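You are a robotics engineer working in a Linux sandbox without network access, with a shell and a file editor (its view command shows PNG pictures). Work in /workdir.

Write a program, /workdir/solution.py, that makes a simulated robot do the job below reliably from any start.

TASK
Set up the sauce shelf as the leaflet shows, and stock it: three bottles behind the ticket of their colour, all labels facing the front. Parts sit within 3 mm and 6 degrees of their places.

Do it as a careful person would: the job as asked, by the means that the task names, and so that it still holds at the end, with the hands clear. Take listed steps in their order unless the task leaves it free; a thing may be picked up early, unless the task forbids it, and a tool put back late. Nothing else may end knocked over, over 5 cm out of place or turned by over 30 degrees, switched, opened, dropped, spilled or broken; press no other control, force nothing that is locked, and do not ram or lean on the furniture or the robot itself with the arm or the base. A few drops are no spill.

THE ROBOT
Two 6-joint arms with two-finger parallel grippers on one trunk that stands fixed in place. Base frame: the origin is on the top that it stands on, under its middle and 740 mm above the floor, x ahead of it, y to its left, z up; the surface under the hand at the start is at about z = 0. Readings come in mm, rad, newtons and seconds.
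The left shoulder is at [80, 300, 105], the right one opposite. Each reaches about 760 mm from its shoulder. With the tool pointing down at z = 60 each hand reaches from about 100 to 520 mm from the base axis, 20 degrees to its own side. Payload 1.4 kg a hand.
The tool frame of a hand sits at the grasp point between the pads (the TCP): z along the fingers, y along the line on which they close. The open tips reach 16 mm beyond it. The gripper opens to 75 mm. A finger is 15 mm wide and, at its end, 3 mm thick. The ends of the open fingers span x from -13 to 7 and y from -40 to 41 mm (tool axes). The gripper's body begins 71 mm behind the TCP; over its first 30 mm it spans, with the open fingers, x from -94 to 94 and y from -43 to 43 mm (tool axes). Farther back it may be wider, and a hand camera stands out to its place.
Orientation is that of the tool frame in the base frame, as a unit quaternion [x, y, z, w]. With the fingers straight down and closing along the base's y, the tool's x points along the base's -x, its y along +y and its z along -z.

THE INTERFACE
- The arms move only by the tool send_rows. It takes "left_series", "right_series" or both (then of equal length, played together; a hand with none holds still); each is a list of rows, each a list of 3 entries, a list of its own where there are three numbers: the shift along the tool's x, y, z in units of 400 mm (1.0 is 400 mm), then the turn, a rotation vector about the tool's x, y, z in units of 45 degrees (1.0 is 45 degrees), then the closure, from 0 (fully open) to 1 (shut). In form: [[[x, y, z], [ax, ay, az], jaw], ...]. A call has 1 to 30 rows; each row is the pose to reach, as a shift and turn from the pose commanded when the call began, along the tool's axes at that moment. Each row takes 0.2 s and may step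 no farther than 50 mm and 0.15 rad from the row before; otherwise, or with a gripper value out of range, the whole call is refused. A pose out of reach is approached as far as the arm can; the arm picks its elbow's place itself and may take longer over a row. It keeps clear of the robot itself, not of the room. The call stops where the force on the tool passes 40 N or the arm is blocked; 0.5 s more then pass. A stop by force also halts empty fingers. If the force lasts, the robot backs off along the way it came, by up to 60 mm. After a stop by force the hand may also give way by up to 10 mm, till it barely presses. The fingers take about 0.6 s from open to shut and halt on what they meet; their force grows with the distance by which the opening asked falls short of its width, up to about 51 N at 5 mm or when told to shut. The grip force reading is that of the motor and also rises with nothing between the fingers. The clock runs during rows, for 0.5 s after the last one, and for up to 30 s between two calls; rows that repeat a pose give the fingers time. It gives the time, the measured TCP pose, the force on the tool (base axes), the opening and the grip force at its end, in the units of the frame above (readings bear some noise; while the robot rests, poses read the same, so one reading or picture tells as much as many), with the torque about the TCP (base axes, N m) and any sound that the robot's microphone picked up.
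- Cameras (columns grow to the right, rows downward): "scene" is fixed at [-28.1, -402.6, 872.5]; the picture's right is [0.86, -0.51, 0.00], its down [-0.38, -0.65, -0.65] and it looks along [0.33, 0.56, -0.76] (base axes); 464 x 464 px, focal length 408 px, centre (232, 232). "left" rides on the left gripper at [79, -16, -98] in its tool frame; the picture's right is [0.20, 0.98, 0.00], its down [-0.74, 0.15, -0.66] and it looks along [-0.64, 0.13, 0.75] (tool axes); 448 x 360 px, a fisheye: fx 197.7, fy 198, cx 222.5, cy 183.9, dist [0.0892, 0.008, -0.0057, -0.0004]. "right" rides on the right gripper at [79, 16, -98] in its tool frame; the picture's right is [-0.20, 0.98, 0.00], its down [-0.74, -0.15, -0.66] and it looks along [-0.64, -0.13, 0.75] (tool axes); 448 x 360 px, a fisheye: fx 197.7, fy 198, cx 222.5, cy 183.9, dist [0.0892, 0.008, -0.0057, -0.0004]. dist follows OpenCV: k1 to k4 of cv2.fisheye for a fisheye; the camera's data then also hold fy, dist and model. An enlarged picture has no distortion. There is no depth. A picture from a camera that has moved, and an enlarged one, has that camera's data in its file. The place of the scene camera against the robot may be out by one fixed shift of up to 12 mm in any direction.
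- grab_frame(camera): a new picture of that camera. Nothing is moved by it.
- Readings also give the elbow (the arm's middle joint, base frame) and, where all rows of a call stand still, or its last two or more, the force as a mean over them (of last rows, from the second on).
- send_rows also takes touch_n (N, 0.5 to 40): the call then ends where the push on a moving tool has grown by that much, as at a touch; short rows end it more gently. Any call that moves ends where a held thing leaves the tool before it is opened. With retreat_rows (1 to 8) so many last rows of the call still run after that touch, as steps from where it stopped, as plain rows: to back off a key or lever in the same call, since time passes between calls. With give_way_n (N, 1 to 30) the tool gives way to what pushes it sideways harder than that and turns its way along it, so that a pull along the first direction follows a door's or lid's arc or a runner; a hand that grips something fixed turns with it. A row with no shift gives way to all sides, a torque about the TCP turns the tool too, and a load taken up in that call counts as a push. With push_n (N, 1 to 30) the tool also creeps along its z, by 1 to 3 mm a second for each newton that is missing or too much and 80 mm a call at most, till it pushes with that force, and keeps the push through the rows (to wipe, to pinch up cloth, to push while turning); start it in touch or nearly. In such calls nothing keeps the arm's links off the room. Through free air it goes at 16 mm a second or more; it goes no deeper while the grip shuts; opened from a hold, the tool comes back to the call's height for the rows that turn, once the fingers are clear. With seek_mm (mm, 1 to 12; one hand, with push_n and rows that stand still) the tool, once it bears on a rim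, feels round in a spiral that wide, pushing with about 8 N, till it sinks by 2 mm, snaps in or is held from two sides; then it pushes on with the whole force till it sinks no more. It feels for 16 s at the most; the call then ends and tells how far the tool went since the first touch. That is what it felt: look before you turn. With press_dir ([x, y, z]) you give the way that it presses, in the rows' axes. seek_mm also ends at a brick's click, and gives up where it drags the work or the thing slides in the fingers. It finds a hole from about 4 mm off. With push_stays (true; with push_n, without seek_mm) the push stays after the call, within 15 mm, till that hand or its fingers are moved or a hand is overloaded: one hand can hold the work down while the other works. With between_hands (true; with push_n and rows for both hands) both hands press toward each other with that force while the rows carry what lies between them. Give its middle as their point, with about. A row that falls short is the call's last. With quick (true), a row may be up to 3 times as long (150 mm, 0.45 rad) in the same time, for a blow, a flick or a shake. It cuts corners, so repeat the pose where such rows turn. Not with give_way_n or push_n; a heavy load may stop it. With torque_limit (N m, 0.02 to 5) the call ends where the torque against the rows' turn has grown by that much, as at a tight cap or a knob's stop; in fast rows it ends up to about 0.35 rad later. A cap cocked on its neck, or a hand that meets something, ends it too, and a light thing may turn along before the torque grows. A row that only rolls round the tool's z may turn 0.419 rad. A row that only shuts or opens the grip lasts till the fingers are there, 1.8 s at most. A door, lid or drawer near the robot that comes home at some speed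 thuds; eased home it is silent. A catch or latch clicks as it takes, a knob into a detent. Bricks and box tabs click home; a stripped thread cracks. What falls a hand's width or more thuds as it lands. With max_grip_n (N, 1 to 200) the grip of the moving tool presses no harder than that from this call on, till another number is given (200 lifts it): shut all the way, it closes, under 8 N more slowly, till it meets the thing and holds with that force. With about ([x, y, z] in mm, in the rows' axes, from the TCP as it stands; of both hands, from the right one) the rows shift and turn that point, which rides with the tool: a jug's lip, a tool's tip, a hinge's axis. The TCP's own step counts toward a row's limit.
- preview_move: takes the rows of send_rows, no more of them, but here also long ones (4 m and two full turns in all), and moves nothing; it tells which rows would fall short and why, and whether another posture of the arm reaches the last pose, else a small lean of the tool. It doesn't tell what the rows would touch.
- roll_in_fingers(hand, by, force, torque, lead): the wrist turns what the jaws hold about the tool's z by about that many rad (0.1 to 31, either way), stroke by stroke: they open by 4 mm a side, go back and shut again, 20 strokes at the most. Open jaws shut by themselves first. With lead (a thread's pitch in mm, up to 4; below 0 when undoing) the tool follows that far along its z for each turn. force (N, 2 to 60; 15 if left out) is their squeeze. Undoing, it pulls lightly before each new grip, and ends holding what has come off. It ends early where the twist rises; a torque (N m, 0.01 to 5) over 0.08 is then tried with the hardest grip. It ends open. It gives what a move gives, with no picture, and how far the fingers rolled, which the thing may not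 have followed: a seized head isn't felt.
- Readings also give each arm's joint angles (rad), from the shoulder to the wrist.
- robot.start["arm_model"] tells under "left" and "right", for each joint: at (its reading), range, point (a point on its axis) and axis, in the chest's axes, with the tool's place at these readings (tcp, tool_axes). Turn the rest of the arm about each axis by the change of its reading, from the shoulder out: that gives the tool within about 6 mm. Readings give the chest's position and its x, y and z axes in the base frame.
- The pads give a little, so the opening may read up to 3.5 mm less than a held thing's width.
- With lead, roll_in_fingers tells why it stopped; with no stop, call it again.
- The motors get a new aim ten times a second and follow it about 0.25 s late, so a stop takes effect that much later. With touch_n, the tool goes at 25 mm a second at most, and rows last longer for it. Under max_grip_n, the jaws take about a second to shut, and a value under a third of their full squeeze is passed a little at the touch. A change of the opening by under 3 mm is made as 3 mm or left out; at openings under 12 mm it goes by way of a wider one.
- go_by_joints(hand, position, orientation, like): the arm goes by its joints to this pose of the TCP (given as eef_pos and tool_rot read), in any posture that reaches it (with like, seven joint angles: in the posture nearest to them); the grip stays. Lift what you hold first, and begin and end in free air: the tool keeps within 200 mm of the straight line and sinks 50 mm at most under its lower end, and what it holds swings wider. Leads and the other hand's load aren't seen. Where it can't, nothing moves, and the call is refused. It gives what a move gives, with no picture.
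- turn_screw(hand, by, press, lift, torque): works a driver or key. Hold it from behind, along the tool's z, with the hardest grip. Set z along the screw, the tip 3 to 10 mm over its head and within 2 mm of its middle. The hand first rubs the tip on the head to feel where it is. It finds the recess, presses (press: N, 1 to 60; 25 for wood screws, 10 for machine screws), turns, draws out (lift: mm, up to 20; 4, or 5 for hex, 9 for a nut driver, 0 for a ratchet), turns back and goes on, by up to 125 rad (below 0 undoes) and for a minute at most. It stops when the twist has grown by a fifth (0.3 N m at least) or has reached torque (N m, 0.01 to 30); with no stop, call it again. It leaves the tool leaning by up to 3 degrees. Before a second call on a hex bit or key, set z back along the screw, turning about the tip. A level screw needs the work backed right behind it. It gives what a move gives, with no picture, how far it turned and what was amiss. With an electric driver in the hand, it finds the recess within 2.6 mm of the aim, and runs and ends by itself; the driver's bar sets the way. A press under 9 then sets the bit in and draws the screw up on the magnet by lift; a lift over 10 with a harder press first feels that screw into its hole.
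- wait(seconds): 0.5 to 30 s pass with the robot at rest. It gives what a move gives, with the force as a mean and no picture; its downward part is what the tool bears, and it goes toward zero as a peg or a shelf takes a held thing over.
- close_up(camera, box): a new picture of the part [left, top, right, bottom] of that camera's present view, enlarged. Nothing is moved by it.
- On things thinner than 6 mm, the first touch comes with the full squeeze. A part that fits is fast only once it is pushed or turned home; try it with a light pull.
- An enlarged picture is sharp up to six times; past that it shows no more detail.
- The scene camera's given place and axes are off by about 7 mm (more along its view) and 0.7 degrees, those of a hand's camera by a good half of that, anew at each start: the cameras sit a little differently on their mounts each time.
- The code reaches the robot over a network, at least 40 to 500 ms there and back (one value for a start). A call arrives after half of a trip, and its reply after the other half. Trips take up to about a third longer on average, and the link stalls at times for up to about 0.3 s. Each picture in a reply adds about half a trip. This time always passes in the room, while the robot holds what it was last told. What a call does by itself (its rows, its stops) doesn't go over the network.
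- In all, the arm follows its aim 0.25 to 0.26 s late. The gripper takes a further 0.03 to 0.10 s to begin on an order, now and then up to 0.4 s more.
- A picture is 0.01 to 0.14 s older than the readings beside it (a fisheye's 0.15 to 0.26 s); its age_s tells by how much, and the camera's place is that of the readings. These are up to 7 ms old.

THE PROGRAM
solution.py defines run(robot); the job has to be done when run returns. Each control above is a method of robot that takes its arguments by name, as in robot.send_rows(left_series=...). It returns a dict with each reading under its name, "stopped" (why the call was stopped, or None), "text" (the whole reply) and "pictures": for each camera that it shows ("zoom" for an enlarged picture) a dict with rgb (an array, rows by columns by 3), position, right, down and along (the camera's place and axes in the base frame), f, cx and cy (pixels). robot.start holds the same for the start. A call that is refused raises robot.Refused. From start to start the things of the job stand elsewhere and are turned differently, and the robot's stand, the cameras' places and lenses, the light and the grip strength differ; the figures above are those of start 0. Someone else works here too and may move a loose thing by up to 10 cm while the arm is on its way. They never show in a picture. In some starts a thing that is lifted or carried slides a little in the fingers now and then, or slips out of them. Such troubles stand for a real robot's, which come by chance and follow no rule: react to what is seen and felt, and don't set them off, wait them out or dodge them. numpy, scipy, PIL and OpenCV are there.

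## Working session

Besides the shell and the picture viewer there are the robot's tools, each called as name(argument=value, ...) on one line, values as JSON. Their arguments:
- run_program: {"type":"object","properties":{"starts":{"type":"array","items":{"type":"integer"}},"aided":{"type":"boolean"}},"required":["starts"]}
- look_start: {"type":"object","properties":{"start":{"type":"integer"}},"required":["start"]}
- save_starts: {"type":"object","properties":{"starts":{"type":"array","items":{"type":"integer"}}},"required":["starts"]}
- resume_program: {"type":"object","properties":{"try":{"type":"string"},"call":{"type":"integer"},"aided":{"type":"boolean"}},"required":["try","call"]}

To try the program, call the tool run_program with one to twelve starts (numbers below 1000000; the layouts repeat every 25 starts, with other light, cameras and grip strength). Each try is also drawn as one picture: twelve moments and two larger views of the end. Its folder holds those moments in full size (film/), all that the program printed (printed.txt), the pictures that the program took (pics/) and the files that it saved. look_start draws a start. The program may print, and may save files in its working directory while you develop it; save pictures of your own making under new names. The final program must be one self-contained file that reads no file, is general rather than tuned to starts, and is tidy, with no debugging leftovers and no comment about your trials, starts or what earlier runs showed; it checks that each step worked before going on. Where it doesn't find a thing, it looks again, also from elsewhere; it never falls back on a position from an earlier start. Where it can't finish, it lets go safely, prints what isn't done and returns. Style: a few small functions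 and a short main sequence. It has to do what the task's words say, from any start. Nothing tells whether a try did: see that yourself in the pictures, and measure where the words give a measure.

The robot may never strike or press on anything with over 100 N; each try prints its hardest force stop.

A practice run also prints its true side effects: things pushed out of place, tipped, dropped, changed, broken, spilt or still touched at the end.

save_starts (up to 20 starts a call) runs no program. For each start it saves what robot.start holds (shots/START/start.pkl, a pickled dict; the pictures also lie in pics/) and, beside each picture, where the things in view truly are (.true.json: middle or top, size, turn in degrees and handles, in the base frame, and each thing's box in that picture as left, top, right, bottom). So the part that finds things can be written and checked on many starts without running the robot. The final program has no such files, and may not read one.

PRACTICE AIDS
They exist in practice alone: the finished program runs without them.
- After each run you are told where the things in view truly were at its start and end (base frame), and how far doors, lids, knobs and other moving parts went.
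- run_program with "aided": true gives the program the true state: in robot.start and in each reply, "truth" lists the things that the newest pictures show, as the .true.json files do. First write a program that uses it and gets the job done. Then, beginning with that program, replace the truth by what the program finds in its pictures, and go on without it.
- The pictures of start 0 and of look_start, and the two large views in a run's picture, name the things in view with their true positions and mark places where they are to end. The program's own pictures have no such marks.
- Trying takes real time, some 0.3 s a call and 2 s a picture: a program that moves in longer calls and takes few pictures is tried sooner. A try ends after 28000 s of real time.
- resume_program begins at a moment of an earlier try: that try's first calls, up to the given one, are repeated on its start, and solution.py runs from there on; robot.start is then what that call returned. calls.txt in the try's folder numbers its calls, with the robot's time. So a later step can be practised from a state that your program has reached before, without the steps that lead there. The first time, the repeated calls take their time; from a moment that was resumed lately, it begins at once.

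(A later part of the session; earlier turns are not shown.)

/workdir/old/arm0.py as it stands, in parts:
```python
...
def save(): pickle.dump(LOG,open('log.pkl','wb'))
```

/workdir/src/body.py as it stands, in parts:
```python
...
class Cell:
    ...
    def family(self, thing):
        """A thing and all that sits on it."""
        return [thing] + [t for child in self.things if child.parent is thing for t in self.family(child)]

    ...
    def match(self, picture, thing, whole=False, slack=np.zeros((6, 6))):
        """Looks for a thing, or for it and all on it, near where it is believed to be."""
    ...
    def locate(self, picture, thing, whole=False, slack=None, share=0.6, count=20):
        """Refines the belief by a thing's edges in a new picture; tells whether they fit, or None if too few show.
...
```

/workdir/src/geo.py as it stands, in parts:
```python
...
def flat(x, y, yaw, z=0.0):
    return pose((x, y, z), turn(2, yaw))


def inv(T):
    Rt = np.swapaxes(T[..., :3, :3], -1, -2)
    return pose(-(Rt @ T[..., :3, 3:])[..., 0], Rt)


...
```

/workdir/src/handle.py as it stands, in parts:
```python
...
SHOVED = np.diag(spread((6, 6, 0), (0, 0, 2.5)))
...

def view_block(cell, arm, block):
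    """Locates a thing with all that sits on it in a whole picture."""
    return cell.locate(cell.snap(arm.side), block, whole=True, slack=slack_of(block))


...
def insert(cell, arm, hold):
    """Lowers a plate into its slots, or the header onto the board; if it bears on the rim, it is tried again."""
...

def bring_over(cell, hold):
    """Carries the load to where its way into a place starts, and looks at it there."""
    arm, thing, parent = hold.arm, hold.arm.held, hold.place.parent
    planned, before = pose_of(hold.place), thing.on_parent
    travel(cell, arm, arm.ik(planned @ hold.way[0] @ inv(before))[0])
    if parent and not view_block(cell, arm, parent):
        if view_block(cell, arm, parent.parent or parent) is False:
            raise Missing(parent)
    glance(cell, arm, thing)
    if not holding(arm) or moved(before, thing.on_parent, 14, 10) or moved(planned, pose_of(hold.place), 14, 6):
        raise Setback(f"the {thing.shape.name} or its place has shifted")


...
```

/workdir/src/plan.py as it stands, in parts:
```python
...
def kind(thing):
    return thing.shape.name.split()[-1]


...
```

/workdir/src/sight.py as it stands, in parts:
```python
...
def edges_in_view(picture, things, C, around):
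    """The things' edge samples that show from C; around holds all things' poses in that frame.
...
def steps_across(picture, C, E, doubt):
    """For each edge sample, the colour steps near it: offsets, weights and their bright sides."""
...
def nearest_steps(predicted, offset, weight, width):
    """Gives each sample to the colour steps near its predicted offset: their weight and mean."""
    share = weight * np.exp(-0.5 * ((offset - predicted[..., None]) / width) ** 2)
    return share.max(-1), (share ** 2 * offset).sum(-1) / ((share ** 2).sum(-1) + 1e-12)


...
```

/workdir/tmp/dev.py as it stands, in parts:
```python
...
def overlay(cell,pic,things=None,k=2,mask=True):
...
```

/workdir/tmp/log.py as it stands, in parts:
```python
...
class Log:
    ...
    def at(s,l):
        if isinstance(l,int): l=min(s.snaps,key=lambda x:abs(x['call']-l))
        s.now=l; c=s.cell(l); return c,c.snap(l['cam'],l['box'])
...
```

```bash
cd /workdir && tail -25 runs/023_start3/say.txt | head -14 | cut -c1-200; grep -n CRASH -A16 runs/023_start3/say.txt | cut -c1-200; for s in 0 1 2 5 7 14 15; do echo == $s; grep -E "SETBACK|STOP|SOUND|CRASH" runs/023_start$s/say.txt | cut -c1-150; done
```

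```text
    survey(cell)
    ~~~~~~^^^^^^
  File "solution.py", line 1503, in survey
    find_fixtures(cell, pictures)
    ~~~~~~~~~~~~~^^^^^^^^^^^^^^^^
  File "solution.py", line 1370, in find_fixtures
    find_block(cell, pictures, cell.rack, [0.0, np.pi], on_bench(10, 3))
    ~~~~~~~~~~^^^^^^^^^^^^^^^^^^^^^^^^^^^^^^^^^^^^^^^^^^^^^^^^^^^^^^^^^^
  File "solution.py", line 1314, in find_block
    raise Setback(f"the {thing.shape.name} was not found")
<run_path>.Setback: the rack was not found

[58 137s c19] END deck [377.7 270.4   0. ] -175.6
[58 137s c19] END rack [304. 622.   0.] 35.0
14:[57 137s c19] CRASH Traceback (most recent call last):
15-  File "solution.py", line 2204, in go
16-    try: run(robot)
17-         ~~~^^^^^^^
18-  File "solution.py", line 2133, in run
19-    survey(cell)
20-    ~~~~~~^^^^^^
21-  File "solution.py", line 1503, in survey
22-    find_fixtures(cell, pictures)
23-    ~~~~~~~~~~~~~^^^^^^^^^^^^^^^^
24-  File "solution.py", line 1370, in find_fixtures
25-    find_block(cell, pictures, cell.rack, [0.0, np.pi], on_bench(10, 3))
26-    ~~~~~~~~~~^^^^^^^^^^^^^^^^^^^^^^^^^^^^^^^^^^^^^^^^^^^^^^^^^^^^^^^^^^
27-  File "solution.py", line 1314, in find_block
28-    raise Setback(f"the {thing.shape.name} was not found")
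29-<run_path>.Setback: the rack was not found
30-
== 0
[386 766s c78] SETBACK the right arm stopped short (held back)
[602 1254s c194] SETBACK the right arm stopped short (held back)
[684 1425s c219] SETBACK the deck is not where it was
[702 1472s c226] SETBACK the deck is not where it was
[723 1537s c237] SETBACK the deck is not where it was
[742 1593s c245] SETBACK the deck is not where it was
== 1
[411 777s c105] STOP stopped in row 7 (left hand): the held thing left the tool; the commanded pose is now the measured one []
[412 778s c105] SETBACK the left arm stopped short (stopped in row 7 (left hand): the held thing left the tool; the commanded pose is now the measured
[503 963s c134] SETBACK the black bottle did not come down
[508 970s c134] SETBACK the right arm stopped short (held back)
[527 992s c136] SETBACK the right arm stopped short (held back)
[533 998s c137] SETBACK the deck is not where it was
[557 1056s c141] SETBACK the right arm stopped short (held back)
[563 1061s c142] SETBACK the deck is not where it was
[582 1110s c147] CRASH Traceback (most recent call last):
== 2
[230 442s c37] STOP stopped in row 8 (left hand): the held thing left the tool; the commanded pose is now the measured one []
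[231 442s c37] SETBACK the left arm stopped short (stopped in row 8 (left hand): the held thing left the tool; the commanded pose is now the measured 
[752 1475s c156] SETBACK the left arm stopped short (held back)
== 5
[490 957s c183] SETBACK the deck is not where it was
[506 1009s c208] SETBACK the deck is not where it was
[525 1075s c235] SETBACK the deck is not where it was
[543 1136s c261] SETBACK the deck is not where it was
[741 1565s c385] SETBACK the black bottle has moved
[772 1642s c405] SETBACK the deck is not where it was
== 7
[331 644s c43] SETBACK the board did not go in
[453 913s c49] SETBACK the board did not go in
[575 1176s c55] SETBACK the board did not go in
[696 1441s c59] SETBACK the board did not go in
[769 1574s c68] SETBACK the deck is not where it was
[909 1914s c73] SETBACK the header did not go in
[911 1915s c73] SETBACK no way was found to bring the header to its place
[913 1916s c74] SETBACK no way was found to bring the header to its place
[915 1918s c74] SETBACK no way was found to bring the header to its place
[917 1919s c74] CRASH Traceback (most recent call last):
== 14
[240 409s c42] SETBACK no way was found to bring the fence to its place
== 15
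[538 1030s c287] SETBACK the deck is not where it was
[557 1073s c292] SETBACK the deck is not where it was
[577 1119s c297] SETBACK the deck is not where it was
[596 1156s c301] SETBACK the deck is not where it was
[615 1192s c305] SETBACK the deck is not where it was
[634 1228s c309] SETBACK the deck is not where it was
[653 1266s c312] SETBACK the deck is not where it was
[673 1312s c318] CRASH Traceback (most recent call last):
```

```bash
cd /workdir && cat tmp/log.py tmp/t1.py tmp/t3.py | head -150
```

```text
import pickle,sys,json,time,glob,os
sys.path[:0]=['/workdir/tmp','/workdir/src']
from dev import overlay,truth,xyy,true_frames,Image,mont
import importlib
for _m in 'survey plan handle job'.split():
    if os.path.exists(f'/workdir/src/{_m}.py'): globals().update({k:v for k,v in vars(importlib.import_module(_m)).items() if not k.startswith('__')})
SHAPES={s.name:s for s in [DECK,RACK,HOLDER,DIVIDER,FENCE,BOARD,HEADER,ANY_TICKET,*TICKETS.values(),*BOTTLES.values()]}
SHAPES['ticket holder']=HOLDER
class Log:
    def __init__(s,run):
        run=run if '/' in run else glob.glob(f'/workdir/runs/{run}')[0]; s.run=run; s.L=[]; s.number=int(run.split('start')[-1].split('_')[0])
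        with open(run+'/log.pkl','rb') as f:
            try:
                while True: s.L.append(pickle.load(f))
            except (EOFError,pickle.UnpicklingError): pass
        s.start=s.L[0]['reply']; s.snaps=[l for l in s.L if l['kind']=='snap']; s.calls={l['call']:l for l in s.L if l['kind']=='call'}
    def grab_frame(s,camera,**k): return {'pictures':{camera:s.now['data'],'zoom':s.now['data']}}
    close_up=grab_frame
    def cell(s,l):
        c=Cell(s); S=l['state']; c.belief.x,c.belief.P=S['x'].copy(),S['P'].copy(); c.bounds=dict(S['bounds'])
        for d in S['things']:
            f=Frame(Belief(),None,d['local'],np.zeros(6)); f.belief,f.shape,f.part,f.local=c.belief,SHAPES[d['name']],d['part'],d['local']; vars(f).update(d['extra']); c.things.append(f)
        for f,d in zip(c.things,S['things']): f.parent=None if d['parent'] is None else c.arms[d['parent']] if isinstance(d['parent'],str) else c.things[d['parent']]
        for k,d in S['cams'].items(): c.cameras[k].white=d['white']; c.cameras[k].local=d['local']; vars(c.cameras[k]).update(d['extra'])
        for k,d in S['arms'].items(): a=c.arms[k]; vars(a).update(d); a.held=None if d['held'] is None else c.things[d['held']]
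        for a in c.arms.values(): a.grasp=a.grasp and Grasp(*a.grasp)
        for f,d in zip(c.things,S['things']): f.home=d.get('home') and Place(None if d['home'][0] is None else c.things[d['home'][0]],d['home'][1])
        for n,sh in(('deck',DECK),('rack',RACK),('holder',HOLDER)): setattr(c,n,next((t for t in c.things if t.shape is sh),None))
        return c
    def at(s,l):
        if isinstance(l,int): l=min(s.snaps,key=lambda x:abs(x['call']-l))
        s.now=l; c=s.cell(l); return c,c.snap(l['cam'],l['box'])
    def end(s): return s.cell([l for l in s.L if 'state' in l][-1])
def show(run,calls,out='/workdir/tmp/a.png',cols=4,size=448,lines=True):
    G=Log(run); ims=[]
    for l in G.snaps:
        if calls[0]<=l['call']<=calls[1] if isinstance(calls,tuple) else l['call'] in calls:
            c,p=G.at(l); ims.append((l['call'],overlay(c,p,k=max(1,size//440),mask=False) if lines else p.rgb))
    mont(ims[:cols*4],out,cols=cols,size=size)
if __name__=='__main__':
    a=sys.argv[2]; calls=tuple(map(int,a.split('-'))) if '-' in a else list(map(int,a.split(',')))
    show(sys.argv[1],calls,cols=int(sys.argv[3]) if len(sys.argv)>3 else 4,size=int(sys.argv[4]) if len(sys.argv)>4 else 448,lines=len(sys.argv)<=5)
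import sys; sys.path.insert(0,'tmp')
from log import *
run,name,a,b=sys.argv[1],sys.argv[2].split(','),int(sys.argv[3]),int(sys.argv[4])
G=Log(run); last=None
for l in G.snaps:
    if a<=l['call']<=b and l['truth']:
        th=l['truth']['things'] if isinstance(l['truth'],dict) else l['truth']
        s=[(t['name'][:10],t['centre'],t['yaw'],t.get('size')) for t in th if any(n in t['name'] for n in name)]
        if s!=last: print(l['call'],*s)
        last=s
"""believed-vs-true error of held things in the deck frame, as recorded: python tmp/t3.py RUN [name]"""
import sys; sys.path.insert(0,'/workdir/tmp')
from log import *
NAMES={'divider':'lane divider','board':'back board','header':'header sign','fence':'front fence','ticket':'price ticket','bottle':'sauce bottle'}
def centre(t):
    B=t.shape.boxes; lo,hi=(B[:,:3]-B[:,3:6]).min(0),(B[:,:3]+B[:,3:6]).max(0); return (lo+hi)/2
def tc(x): return np.array(x.get('centre',x.get('middle')),float)
def true_deck(G):
    l=[l for l in G.snaps if l['truth']]; last={}
    d=next(x for s in l for x in s['truth'] if x['name']=='shelf deck'); T=flat(*tc(d)[:2],rad(d['yaw']))
    P,Q=[tc(d)[:2]],[(0,0)]
    slots=[('lane divider',53,(x,DIVIDER_Y)) for x in DIVIDER_X]+[('back board',99,(0,BOARD_Y)),('front fence',50,(0,FENCE_Y))]+[('price ticket',47,(x,TICKET_Y)) for x in LANES.values()]
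    for n,z,q in slots:
        c=[tc(x)[:2] for s in l for x in s['truth'] if x['name']==n and abs(tc(x)[2]-z)<.6 and norm(tc(x)[:2]-at(T,(*q,0))[:2])<5]
        if c: P.append(np.mean(c,0)); Q.append(q)
    P,Q=np.array(P),np.array(Q,float)
    if len(P)>2:
        a,b=P-P.mean(0),Q-Q.mean(0); yaw=np.arctan2((b[:,0]*a[:,1]-b[:,1]*a[:,0]).sum(),(a*b).sum()); T=flat(0,0,yaw); T[:2,3]=P.mean(0)-T[:2,:2]@Q.mean(0)
    return T
def error(c,t,truth,D):
    """believed minus true centre in the thing's axes"""
    bel=inv(c.deck.T)@t.T; p=at(bel,centre(t)); cands=[at(inv(D),tc(x)) for x in truth or [] if NAMES[kind(t)] in x['name']]
    if not cands: return None
    q=min(cands,key=lambda q:norm(q-p))
    return ((p-q)@bel[:3,:3],q) if norm(p-q)<15 else None
if __name__=='__main__':
    G=Log(sys.argv[1]); D=true_deck(G); S=[l for l in G.L if 'state' in l]
    for l,n in zip(S,S[1:]):
        if l['kind']=='mark': print('--',l['call'])
        if l['kind']!='snap': continue
        c=G.cell(n)
        for a,d in l['state']['arms'].items():
            if d['held'] is not None and n['state']['arms'][a]['held']==d['held']:
                t=c.things[d['held']]
                if len(sys.argv)>2 and sys.argv[2] not in t.shape.name: continue
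                e=error(c,t,l['truth'],D)
                if e: print(l['call'],a[0],t.shape.name,[b for b in l['by'] if b not in('zoom','glance')][-1],'err',e[0].round(1),'true',e[1].round(1),'inhand',(c.belief.x[t.part]*[1,1,1,57,57,57]).round(1))
```

```bash
cd /workdir && awk -F'[][ ]' '$2>=670 && $2<=765' runs/023_start0/say.txt | cut -c1-170 | head -50; python tmp/log.py 023_start0 678-704 4 448
```

```text
[671 1401s c216] stood [[-0.2, 0.9, 1.3], [-0.2, 0.9, 1.2]]
[675 1406s c216]    locate black bottle ok [(61, (0.94)), (61, (0.95))] [2.  1.2 0.1] [ 0.1 -0.3 -0. ]
[675 1406s c217] SITS black bottle [-0.3  0.9  0.1 -0.  -0.  -0.4]
[675 1406s c217] MARK
[675 1406s c218] PLAN black bottle [('r', (0.93), ([  0.,   0., 114.]), 35, 37, ([  0., 140.])), ('r', (0.56), ([  0.,   0., 114.]), 35, 37, ([-14.,  66.]))]
[677 1411s c218]    locate black bottle ok [(61, (0.95)), (61, (0.93))] [ 2.2  2.1 -0.3] [-0.   0.2 -0.1]
[679 1417s c218] HELD gap 37.0 [-1.4  0.5 -0.4  0.1 -0.1 -0.2]
[683 1425s c219]    locate deck NO [(744, (0.57)), (743, (0.57))] [0. 0. 0.] [-0. -0. -0.]
[684 1425s c219]    locate deck NO [(745, (0.56)), (743, (0.56))] [0. 0. 0.] [-0. -0. -0.]
[684 1425s c219] SETBACK the deck is not where it was
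[697 1457s c223]    locate deck ok [(938, (0.79))] [ 1.3 -2.5  0.2] [ 0.  -0.   0.4]
[697 1457s c223] MARK
[697 1457s c224] PLAN black bottle [('r', 1.0, ([  0.,  -1., 113.]), 35, 37, ([0., 0.])), ('r', (0.56), ([  0.,  -1., 113.]), 35, 37, ([-14.,  66.]))]
[701 1472s c225]    locate deck NO [(784, (0.57)), (782, (0.57))] [-0.  0.  0.] [ 0.  0. -0.]
[702 1472s c226]    locate deck NO [(782, (0.6)), (782, (0.59))] [-0.  0.  0.] [ 0.  0. -0.]
[702 1472s c226] SETBACK the deck is not where it was
[717 1514s c230]    locate deck ok [(834, (0.77))] [ 4.5 -1.8 -0.2] [-0.2 -0.1 -0.2]
[717 1514s c230] MARK
[717 1514s c232] PLAN black bottle [('r', 1.0, ([  0.,  -1., 113.]), 35, 37, ([0., 0.])), ('r', (0.56), ([  0.,  -1., 113.]), 35, 37, ([-14.,  66.]))]
[722 1537s c235]    locate deck NO [(758, (0.59)), (767, (0.59))] [0. 0. 0.] [-0. -0.  0.]
[723 1537s c237]    locate deck NO [(758, (0.58)), (767, (0.6))] [0. 0. 0.] [-0. -0.  0.]
[723 1537s c237] SETBACK the deck is not where it was
[737 1578s c241]    locate deck ok [(960, (0.82))] [ 1.1 -1.9  0.1] [ 0.1 -0.  -0. ]
[737 1578s c241] MARK
[737 1578s c242] PLAN black bottle [('r', 1.0, ([  0.,  -1., 113.]), 35, 37, ([0., 0.])), ('r', (0.56), ([  0.,  -1., 113.]), 35, 37, ([-14.,  66.]))]
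[741 1593s c244]    locate deck NO [(747, (0.54)), (776, (0.59))] [ 0.  0. -0.] [-0. -0.  0.]
[742 1593s c245]    locate deck NO [(755, (0.6)), (755, (0.58))] [ 0.  0. -0.] [-0. -0.  0.]
[742 1593s c245] SETBACK the deck is not where it was
[759 1647s c251]    locate deck ok [(963, (0.73))] [ 2.2 -2.4  0.3] [-0.1 -0.1 -0.1]
[759 1647s c251] MARK
[759 1647s c252] PLAN black bottle [('r', 1.0, ([  0.,  -1., 113.]), 35, 37, ([0., 0.])), ('r', (0.56), ([  0.,  -1., 113.]), 35, 37, ([-14.,  66.]))]
[764 1668s c255]    locate deck ok [(777, (0.56)), (783, (0.6))] [-1.1  2.9  2.9] [ 0.2  0.3 -0.3]
[765 1668s c255]    locate black bottle ok [(37, (0.97)), (37, (0.91))] [-0.8  0.9 -0. ] [0.5 0.3 0. ]
```

View /workdir/tmp/a.png

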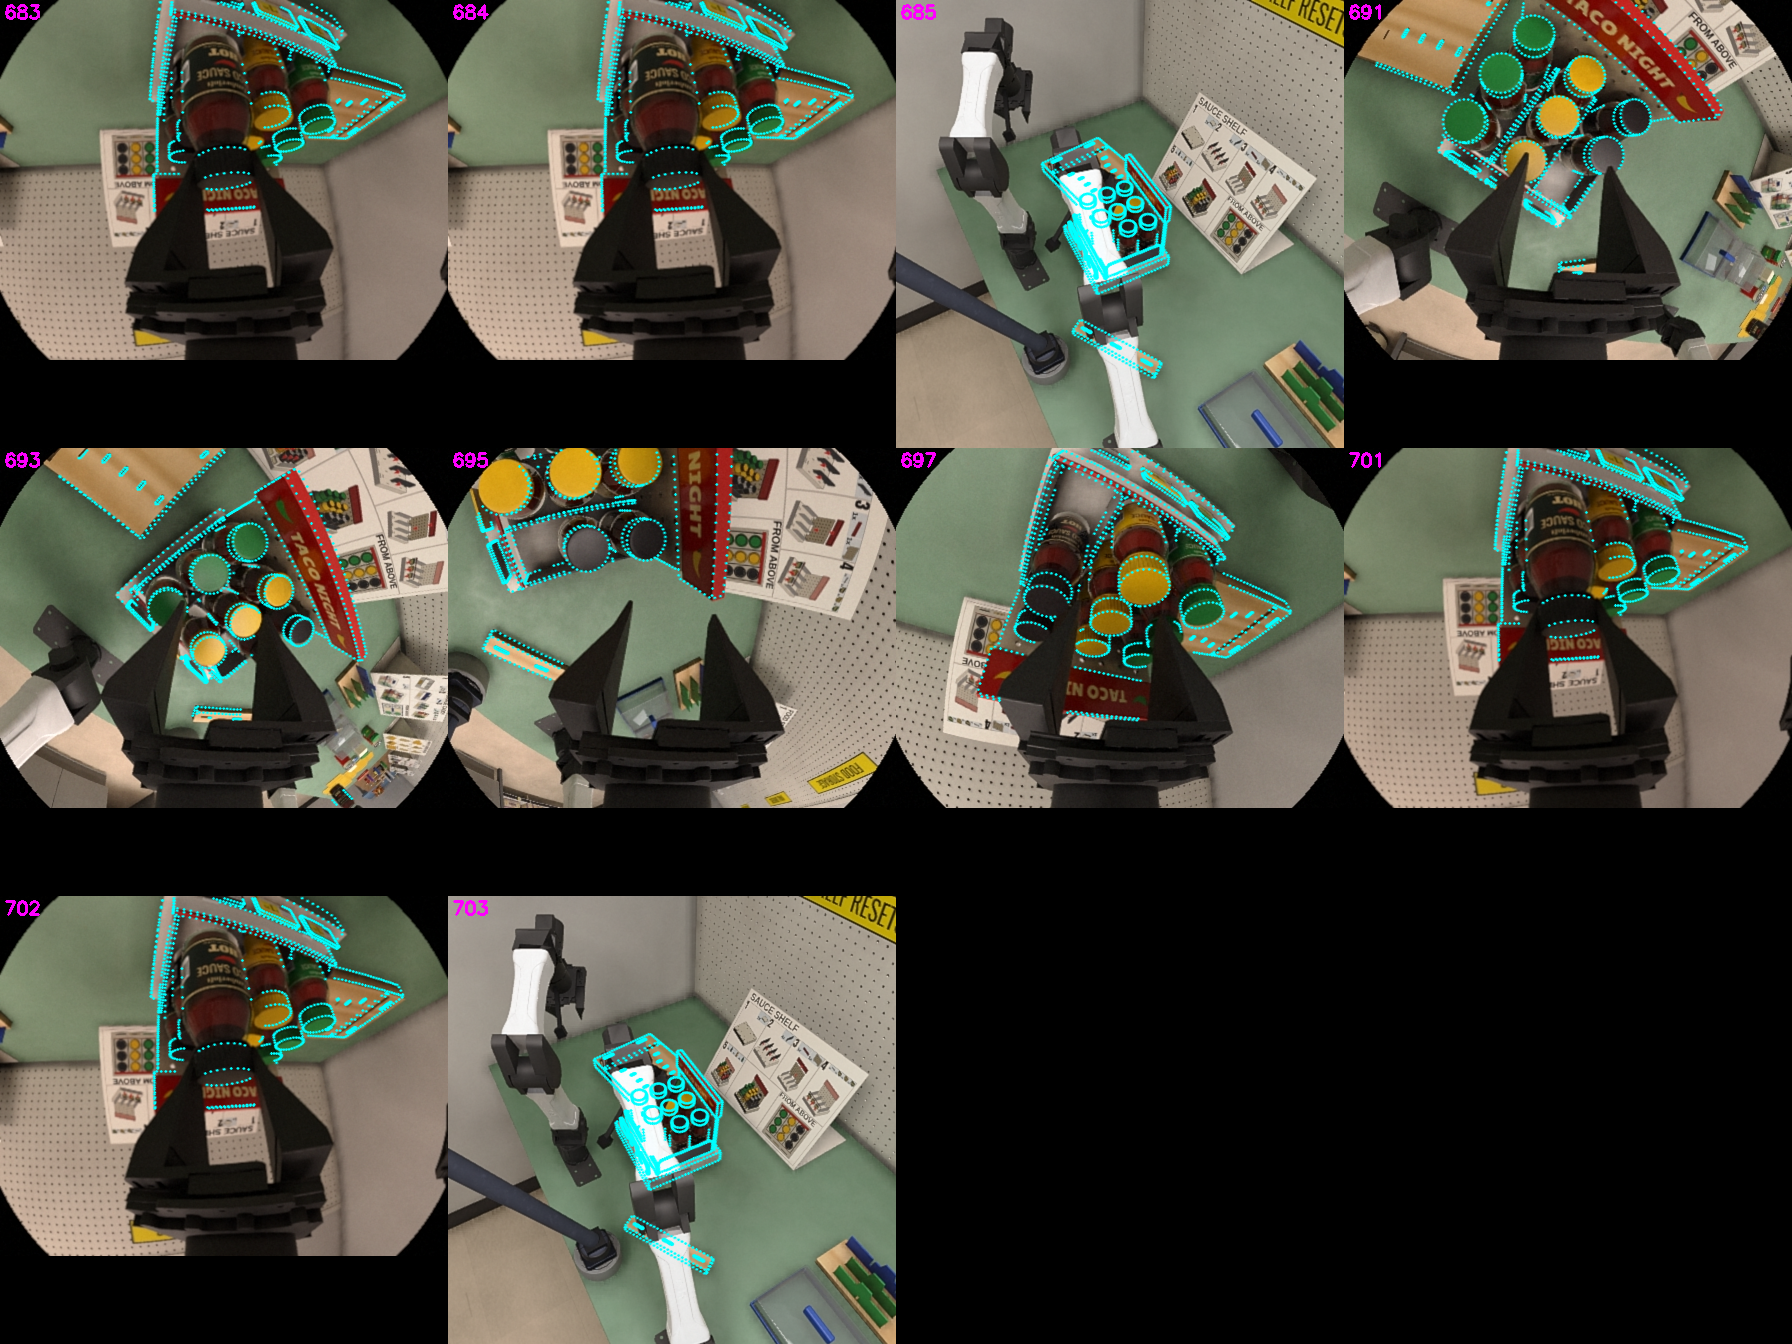

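```bash
cd /workdir && cat > tmp/v1.py <<'EOF'
"""share of whole-deck matches, right pose vs displaced pose"""
import sys; sys.path.insert(0,'/workdir/tmp')
from log import *
import sight
for run in sys.argv[1:]:
    G=Log(run)
    for l in G.snaps:
        if 'view_block' in l['by'] and 'bring_over' in l['by']:
            c,p=G.at(l); arm=c.arms[l['cam']]
            if kind(arm.held)!='bottle': continue
            m=c.match(p,c.deck,True); m2=c.match(p,c.deck,True,SHOVED)
            per=[]
            if m2.share<0.63:
                back=inv(c.deck.T); around={t:back@t.T for t in c.things}
                for t in c.family(c.deck):
                    E=edges_in_view(p,[t],m2.C,around)
                    if len(E)>8:
                        J,off,w,b=steps_across(p,m2.C,E,np.zeros((6,6))); ww,s=nearest_steps(np.zeros(len(E)),off,w,0.7)
                        per.append(f"{t.shape.name[:3]}{len(E)}:{np.average(ww>0.25,weights=0.3+E[:,13]):.1f}")
            wrong=[]
            keep=c.deck.local
            for d in ((40,20,0.1),(-30,45,-0.1),(20,-60,0)):
                c.deck.local=keep@flat(*d); wrong.append(round(c.match(p,c.deck,True,SHOVED).share,2))
            print(run[4:],l['call'],m.count,round(m.share,2),round(m2.share,2),'wrong',np.array(wrong),*per)
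EOF
python tmp/v1.py 023_start0 023_start15 023_start5 | cut -c1-260
```

```text
start0 371 172 0.65 0.64 wrong [0.32 0.4  0.41]
start0 391 174 0.51 0.64 wrong [0.35 0.28 0.45]
start0 421 292 0.76 0.78 wrong [0.4  0.32 0.47]
start0 439 234 0.69 0.74 wrong [0.41 0.3  0.46]
start0 473 281 0.76 0.79 wrong [0.46 0.28 0.51]
start0 493 620 0.71 0.69 wrong [0.27 0.25 0.2 ]
start0 518 622 0.82 0.82 wrong [0.31 0.22 0.2 ]
start0 545 502 0.77 0.77 wrong [0.36 0.27 0.37]
start0 566 504 0.83 0.82 wrong [0.27 0.2  0.26]
start0 584 603 0.76 0.77 wrong [0.34 0.32 0.23]
start0 626 777 0.79 0.77 wrong [0.36 0.29 0.16]
start0 646 710 0.77 0.8 wrong [0.26 0.26 0.25]
start0 683 744 0.57 0.57 wrong [0.26 0.37 0.26] dec52:0.7 div79:0.4 fen143:0.6 boa31:0.7 hea49:0.8 yel69:0.4 bla16:0.1 gre84:0.5 gre21:0.7 gre49:0.8 gre56:0.7 yel36:0.7 bla17:0.6 bla28:1.0
start0 684 745 0.56 0.56 wrong [0.26 0.34 0.27] dec51:0.7 div79:0.4 fen143:0.6 boa31:0.7 hea49:0.8 yel68:0.4 bla16:0.2 gre84:0.5 gre22:0.7 gre49:0.8 gre56:0.7 yel36:0.7 bla17:0.5 bla28:1.0
start0 701 784 0.57 0.57 wrong [0.27 0.39 0.26] dec79:0.7 div79:0.4 fen145:0.5 boa29:1.0 hea49:0.8 yel74:0.4 bla26:0.2 gre84:0.6 gre18:0.7 gre49:0.7 gre56:0.6 yel36:0.9 bla15:0.5 bla29:0.9
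start0 702 784 0.58 0.59 wrong [0.27 0.36 0.28] dec79:0.7 div79:0.4 fen145:0.5 boa29:1.0 hea49:0.8 yel74:0.4 bla26:0.3 gre84:0.6 gre18:0.5 gre49:0.8 gre56:0.6 yel36:0.7 bla15:0.5 bla29:0.9
start0 722 763 0.61 0.59 wrong [0.3  0.36 0.34] dec71:0.5 div79:0.4 fen143:0.6 boa31:0.9 hea49:0.8 yel69:0.6 bla16:1.0 gre84:0.4 gre22:0.8 gre49:0.8 gre56:0.9 yel36:0.5 bla18:0.5 bla31:0.9
start0 723 758 0.59 0.59 wrong [0.32 0.35 0.36] dec71:0.5 div79:0.3 fen143:0.5 boa31:0.9 hea49:0.8 yel69:0.6 bla17:0.9 gre84:0.4 gre22:0.9 gre49:0.8 gre56:0.8 yel36:0.4 bla18:0.3 bla31:0.9
start0 741 749 0.55 0.54 wrong [0.3  0.36 0.29] dec52:0.7 div79:0.3 fen145:0.5 boa30:0.8 hea49:0.8 yel69:0.3 bla18:0.2 gre84:0.5 gre20:0.8 gre49:0.7 gre56:0.6 yel33:0.7 bla20:0.4 bla30:0.9
start0 742 754 0.61 0.59 wrong [0.27 0.35 0.28] dec75:0.5 div79:0.2 fen146:0.6 boa29:0.8 hea48:0.8 yel72:0.6 bla24:0.9 gre84:0.5 gre18:0.8 gre49:0.8 gre56:0.9 yel33:0.3 bla20:0.5 bla30:0.9
start0 764 777 0.56 0.6 wrong [0.31 0.36 0.28] dec75:0.5 div79:0.3 fen145:0.6 boa29:1.0 hea51:0.8 yel73:0.6 bla26:0.8 gre84:0.5 gre19:0.8 gre49:0.9 gre56:0.9 yel36:0.3 bla18:0.7 bla30:0.8
start0 789 868 0.79 0.79 wrong [0.3  0.3  0.34]
start15 363 441 0.69 0.69 wrong [0.19 0.13 0.35]
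start15 430 381 0.72 0.73 wrong [0.11 0.15 0.28]
start15 475 366 0.72 0.76 wrong [0.17 0.13 0.4 ]
start15 495 363 0.61 0.61 wrong [0.35 0.24 0.28] div22:0.2 div21:0.4 fen24:0.7 hea50:0.5 yel67:0.7 gre34:1.0 gre57:0.4 yel55:0.9
start15 515 239 0.64 0.65 wrong [0.31 0.22 0.31]
start15 537 348 0.53 0.45 wrong [0.26 0.19 0.25] div29:0.4 div23:0.3 fen37:0.5 hea36:0.4 yel36:1.0 gre84:0.6 gre56:0.4 yel18:0.2 yel17:0.6
start15 538 348 0.53 0.54 wrong [0.33 0.19 0.25] div29:0.6 div23:0.2 fen37:0.5 hea35:0.4 yel36:1.0 gre84:0.6 gre56:0.4 yel18:0.2 yel17:1.0
start15 556 351 0.53 0.53 wrong [0.36 0.21 0.2 ] div29:0.4 div22:0.1 fen37:0.5 hea36:0.4 yel40:1.0 gre84:0.6 gre55:0.4 yel22:0.4 yel20:0.9
start15 557 356 0.52 0.55 wrong [0.4  0.19 0.2 ] div30:0.4 div22:0.2 fen40:0.7 hea36:0.0 yel41:1.0 gre84:0.6 gre54:0.9 yel24:0.5 yel23:0.4
start15 576 363 0.54 0.53 wrong [0.39 0.22 0.23] div30:0.5 div22:0.1 fen41:0.6 hea37:0.4 yel42:0.9 gre84:0.5 gre54:0.3 yel24:0.3 yel22:1.0
start15 577 363 0.54 0.54 wrong [0.39 0.27 0.22] div30:0.5 div22:0.2 fen41:0.6 hea37:0.4 yel42:0.9 gre84:0.6 gre54:0.3 yel24:0.4 yel22:1.0
start15 595 356 0.52 0.53 wrong [0.41 0.26 0.19] div29:0.4 div22:0.2 fen40:0.6 hea36:0.4 yel41:0.9 gre84:0.6 gre55:0.4 yel22:0.3 yel20:1.0
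start15 596 357 0.54 0.55 wrong [0.43 0.23 0.2 ] div30:0.4 div22:0.3 fen40:0.6 hea36:0.4 yel41:0.9 gre84:0.6 gre55:0.4 yel23:0.5 yel20:1.0
start15 614 350 0.54 0.54 wrong [0.38 0.2  0.2 ] div29:0.4 div22:0.2 fen36:0.6 hea37:0.4 yel39:1.0 gre84:0.6 gre55:0.4 yel21:0.4 yel20:0.9
start15 615 351 0.49 0.55 wrong [0.4  0.21 0.22] div29:0.4 div22:0.2 fen36:0.5 hea37:0.4 yel39:1.0 gre84:0.7 gre55:0.4 yel21:0.4 yel20:0.9
start15 633 352 0.54 0.56 wrong [0.32 0.24 0.23] div29:0.5 div23:0.2 fen38:0.7 hea37:0.4 yel39:1.0 gre84:0.6 gre55:0.4 yel21:0.4 yel20:0.9
start15 634 353 0.53 0.54 wrong [0.5  0.22 0.21] div29:0.4 div23:0.3 fen38:0.6 hea37:0.4 yel38:1.0 gre84:0.6 gre55:0.4 yel21:0.4 yel20:0.8
start15 652 352 0.53 0.53 wrong [0.52 0.21 0.22] div29:0.4 div23:0.2 fen37:0.4 hea37:0.0 yel36:1.0 gre84:0.6 gre56:0.9 yel22:0.4 yel20:0.7
start15 653 352 0.55 0.54 wrong [0.52 0.25 0.21] div29:0.5 div23:0.2 fen37:0.5 hea37:0.0 yel36:1.0 gre84:0.6 gre56:0.9 yel22:0.4 yel20:0.7
start15 672 347 0.54 0.55 wrong [0.53 0.24 0.24] div29:0.4 div23:0.2 fen38:0.6 hea35:0.3 yel36:1.0 gre84:0.7 gre56:0.3 yel21:0.4 yel19:1.0
start15 673 348 0.54 0.53 wrong [0.54 0.22 0.23] div29:0.5 div23:0.2 fen37:0.5 hea37:0.3 yel38:1.0 gre84:0.6 gre56:0.4 yel20:0.3 yel18:1.0
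start5 471 341 0.71 0.63 wrong [0.19 0.12 0.46]
start5 569 363 0.66 0.43 wrong [0.17 0.16 0.42] dec60:0.1 div16:1.0 div15:0.4 fen38:0.7 boa64:0.3 hea122:0.6 gre44:0.4
start5 614 346 0.65 0.66 wrong [0.21 0.14 0.45]
start5 673 387 0.65 0.57 wrong [0.22 0.14 0.39] dec60:0.5 div13:0.7 div13:0.6 fen52:0.7 boa63:0.3 hea95:0.9 yel33:0.9 gre50:0.3
start5 700 582 0.6 0.61 wrong [0.2  0.21 0.23] dec41:0.8 div73:0.6 div38:0.5 div29:0.5 div23:0.6 fen31:0.8 boa36:0.8 hea110:0.9 gre34:0.4 gre61:0.3 yel53:0.8 bla54:0.3
start5 725 358 0.64 0.66 wrong [0.25 0.2  0.34]
start5 771 371 0.57 0.61 wrong [0.22 0.23 0.24] div49:0.8 fen28:0.3 boa13:0.5 hea43:0.2 bla19:0.5 gre52:0.4 gre17:0.5 gre56:1.0 yel15:0.5 bla18:0.5 bla57:0.9
start5 772 371 0.58 0.58 wrong [0.19 0.22 0.25] div49:0.8 fen29:0.3 boa13:0.7 hea42:0.1 bla19:0.5 gre52:0.4 gre17:0.5 gre56:1.0 yel15:0.5 bla18:0.4 bla57:0.9
start5 788 369 0.7 0.7 wrong [0.22 0.23 0.3 ]
start5 826 361 0.66 0.69 wrong [0.2  0.25 0.32]
start5 862 259 0.71 0.71 wrong [0.17 0.26 0.24]
start5 890 481 0.68 0.71 wrong [0.29 0.2  0.32]
start5 925 544 0.67 0.67 wrong [0.24 0.25 0.43]
start5 968 284 0.67 0.65 wrong [0.27 0.29 0.25]
```

```bash
cd /workdir && cat > tmp/v2.py <<'EOF'
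"""overlay after whole-deck match: RUN:CALL ..."""
import sys; sys.path.insert(0,'/workdir/tmp')
from log import *
ims=[]
for a in sys.argv[1:]:
    run,call=a.split(':'); G=Log(run); c,p=G.at(int(call))
    print(c.locate(p,c.deck,True,SHOVED,share=0.3))
    im=np.asarray(overlay(c,p,k=3,mask=False)); ims.append((a,im[:700,300:1300]))
    ims.append((a,cv2.resize(p.rgb,None,fx=3,fy=3,interpolation=cv2.INTER_CUBIC)[:700,300:1300]))
Image.fromarray(np.vstack([np.hstack([ims[i][1],ims[i+1][1]]) for i in range(0,len(ims),2)])).save('tmp/a.png')
EOF
python tmp/v2.py 023_start0:683 023_start15:537
```

```text
True
True
```

View /workdir/tmp/a.png

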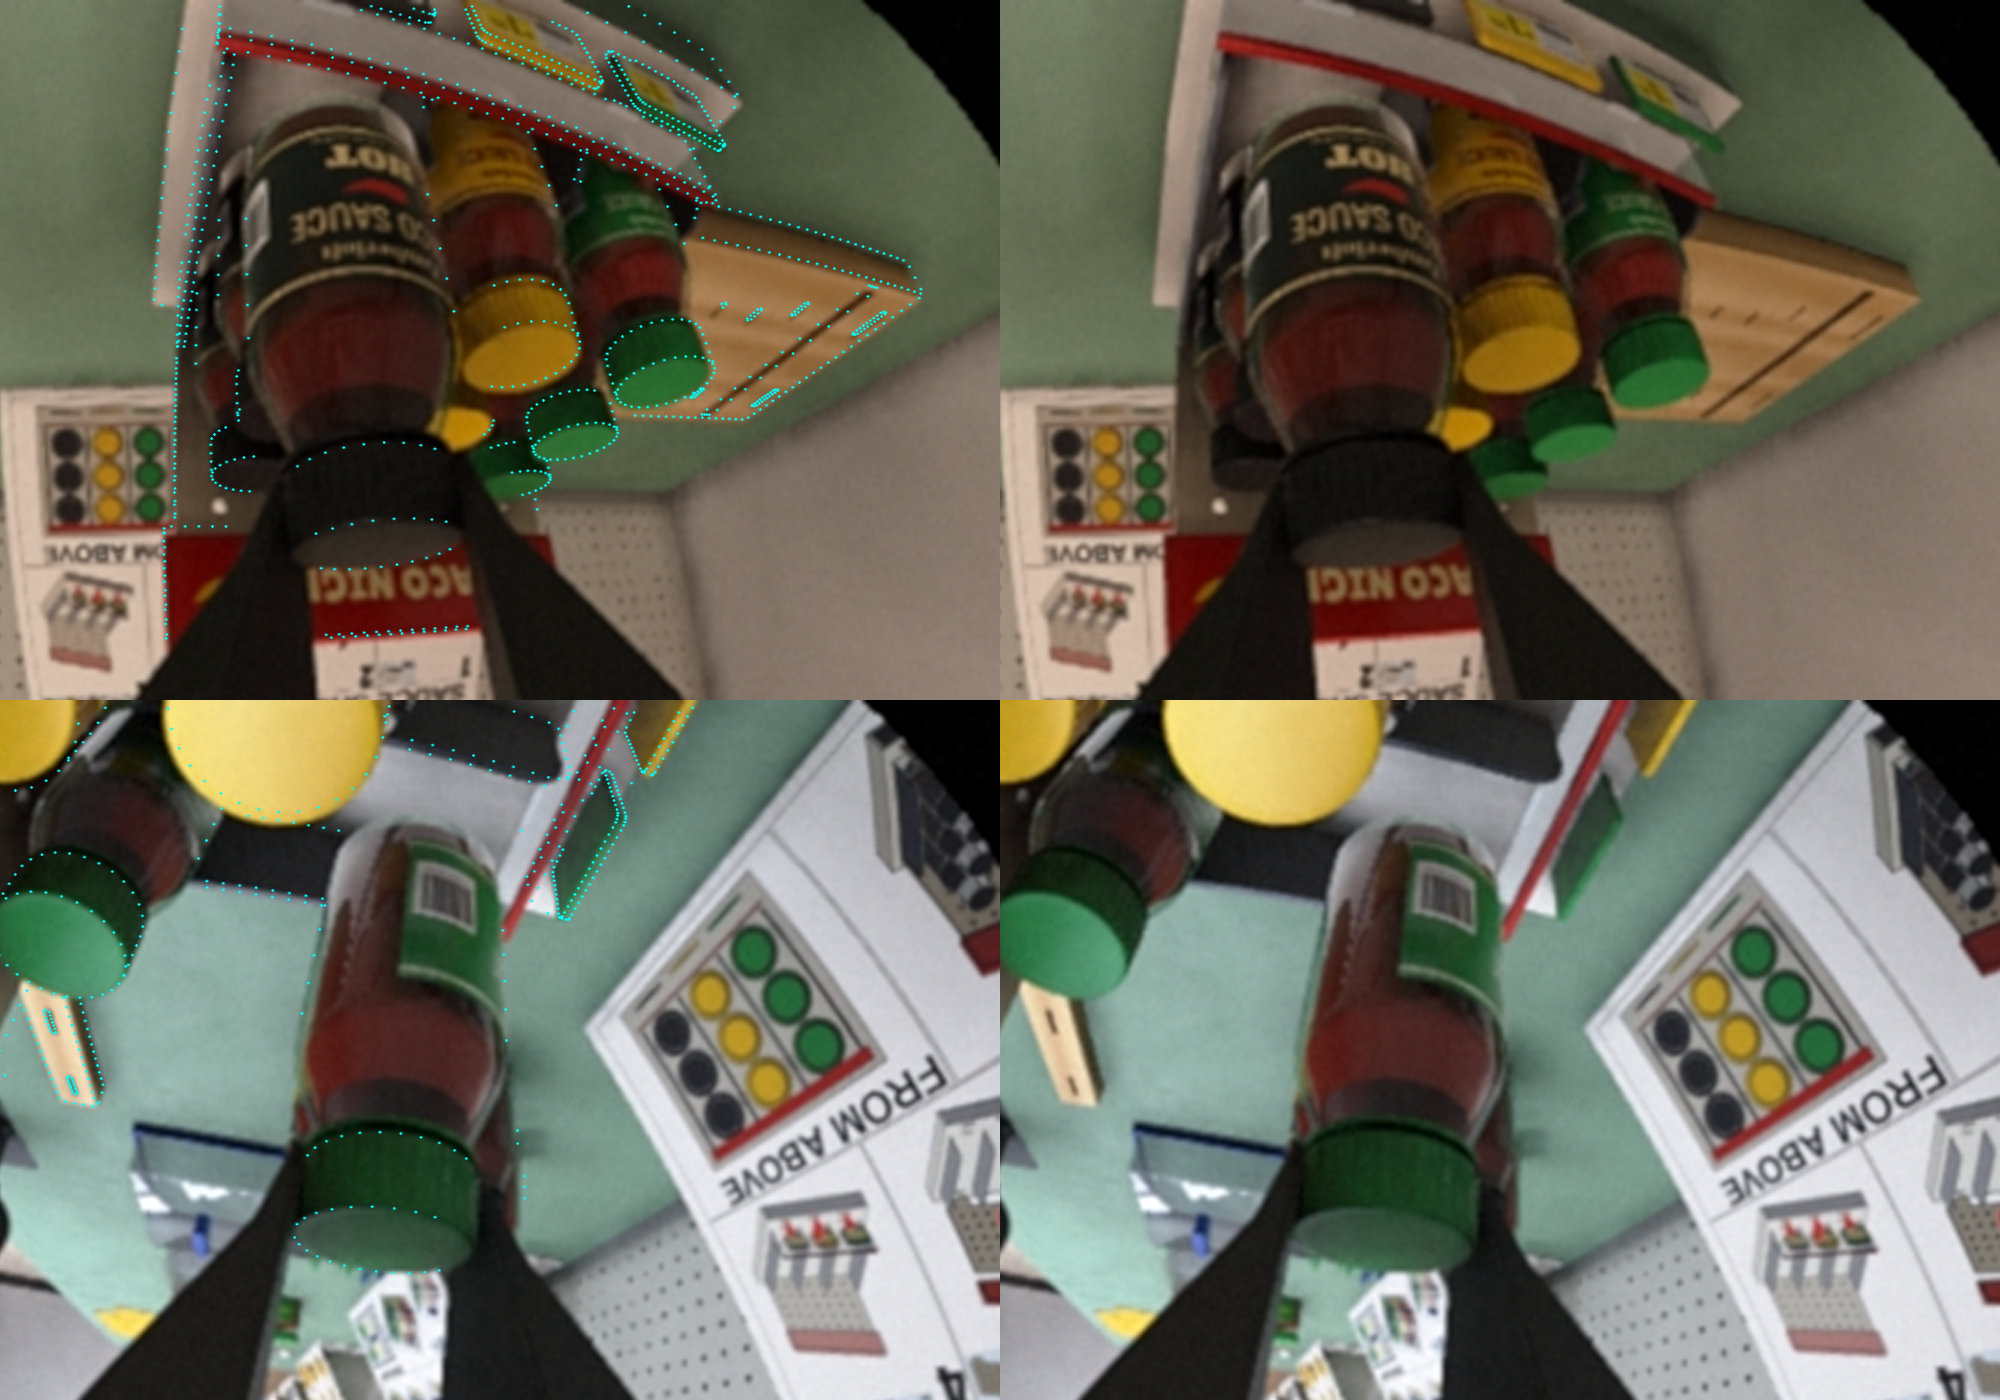

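```bash
cd /workdir && p(){ awk -F'[][ ]' -v a=$2 -v b=$3 '$2>=a && $2<=b' runs/023_start$1/say.txt | sed 's/\[  */[/g; s/  */ /g' | cut -c1-175; }; p 1 402 430 | head -22; python tmp/t1.py 023_start1 ticket,fence,bottle 408 420 | cut -c1-330; echo; p 2 222 245 | head -20;  python tmp/t1.py 023_start2 header,board 226 245 | cut -c1-300
```

```text
[405 764s c105] locate deck ok [(388, (0.67)), (396, (0.69))] [-1.5 2.8 0.4] [0.2 0.4 0.4]
[406 764s c105] locate black bottle ok [(58, (0.94)), (58, (0.89))] [0.9 -0.2 -0.2] [0. 0. -0.1]
[408 770s c105] HELD gap 37.0 [-1.3 -0. -1.8 0.3 0.2 -0.3]
[411 777s c105] STOP stopped in row 7 (left hand): the held thing left the tool; the commanded pose is now the measured one []
[412 778s c105] SETBACK the left arm stopped short (stopped in row 7 (left hand): the held thing left the tool; the commanded pose is now the measured one)
[428 818s c106] locate black bottle NO [(0, 0.0)] [0. -0. -0.] [0. 0. 0.]
413 ('front fenc', [214.0, 175.0, 50.0], -80.0, [200.0, 4.0, 52.0]) ('mild sauce', [305.0, -75.0, 59.0], -55.0, [50.0, 50.0, 118.0]) ('mild sauce', [336.0, 261.0, 95.0], -78.0, [50.0, 50.0, 118.0]) ('mild sauce', [571.0, -140.0, 59.0], -47.0, [50.0, 50.0, 118.0]) ('medium sau', [296.0, -164.0, 59.0], -116.0, [50.0, 50.0, 118.0])
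418 ('front fenc', [214.0, 175.0, 50.0], -80.0, [200.0, 4.0, 52.0]) ('price tick', [184.0, 236.0, 47.0], -80.0, [48.0, 3.0, 46.0]) ('mild sauce', [305.0, -75.0, 59.0], -55.0, [50.0, 50.0, 118.0]) ('mild sauce', [336.0, 261.0, 95.0], -78.0, [50.0, 50.0, 118.0]) ('mild sauce', [571.0, -140.0, 59.0], -47.0, [50.0, 50.0, 118.0]) ('p

[223 426s c34] locate deck ok [(28, (1.0))] [0.7 0.6 0.5] [0.1 -0.2 0. ]
[224 426s c34] locate board ok [(83, (0.89)), (84, (0.65))] [-0. -0.1 -1.1] [0.2 -0.2 -0.2]
[224 426s c34] SITS board [-0.3 0. -0.4 0.3 -0.1 -0.1]
[224 426s c34] MARK
[224 426s c36] PLAN header [('l', (0.91), ([0., 0., 49.]), 50, 12, ([0., 76.])), ('l', (0.91), ([0., 0., 49.]), 50, 12, ([0., 0.])), ('r', (0.68), ([61., 0., 24.]), 70, 12, ([
[226 434s c37] locate rack ok [(267, (0.96)), (268, (0.95))] [-1.4 3.1 -0.1] [0.5 0.2 0.1]
[227 434s c37] locate header ok [(42, (1.0)), (41, (1.0))] [0. 0.2 0.2] [0.1 -0. 0.1]
[229 439s c37] HELD gap 11.5 [-0.1 -1.2 0.4 0. -0.3 0.4]
[230 442s c37] STOP stopped in row 8 (left hand): the held thing left the tool; the commanded pose is now the measured one []
[231 442s c37] SETBACK the left arm stopped short (stopped in row 8 (left hand): the held thing left the tool; the commanded pose is now the measured one)
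[236 450s c37] locate rack ok [(420, (0.92)), (420, (0.91))] [-0.5 0.9 0.2] [0.3 0.1 0.1]
[237 450s c37] locate header ok [(76, (0.96)), (76, (0.96))] [-0.2 -0.3 -0.2] [-0.2 0.1 -0.1]
[238 456s c37] MARK
[238 456s c39] PLAN header [('l', (0.86), ([0., 0., 49.]), 40, 12, ([0., 76.])), ('l', (0.84), ([0., 0., 49.]), 40, 12, ([0., 0.])), ('r', (0.6), ([61., 0., 24.]), 70, 12, ([0
[240 460s c39] locate rack ok [(379, (0.87)), (378, (0.88))] [-0.1 2.2 -0.3] [0.4 0. -0. ]
[241 460s c39] locate header ok [(75, (0.98)), (75, (0.98))] [-0. 0.2 -0.4] [0.1 -0. 0.1]
[243 465s c40] HELD gap 11.1 [-0.2 0.1 -0.1 -0. -0.2 0. ]
226 ('back board', [464.0, 189.0, 99.0], -88.0, [194.0, 5.0, 174.0]) ('header sig', [242.0, 552.0, 30.0], 21.0, [204.0, 12.0, 50.0])
232 ('back board', [464.0, 189.0, 99.0], -88.0, [194.0, 5.0, 174.0]) ('header sig', [241.0, 551.0, 30.0], 22.0, [204.0, 12.0, 50.0])
```

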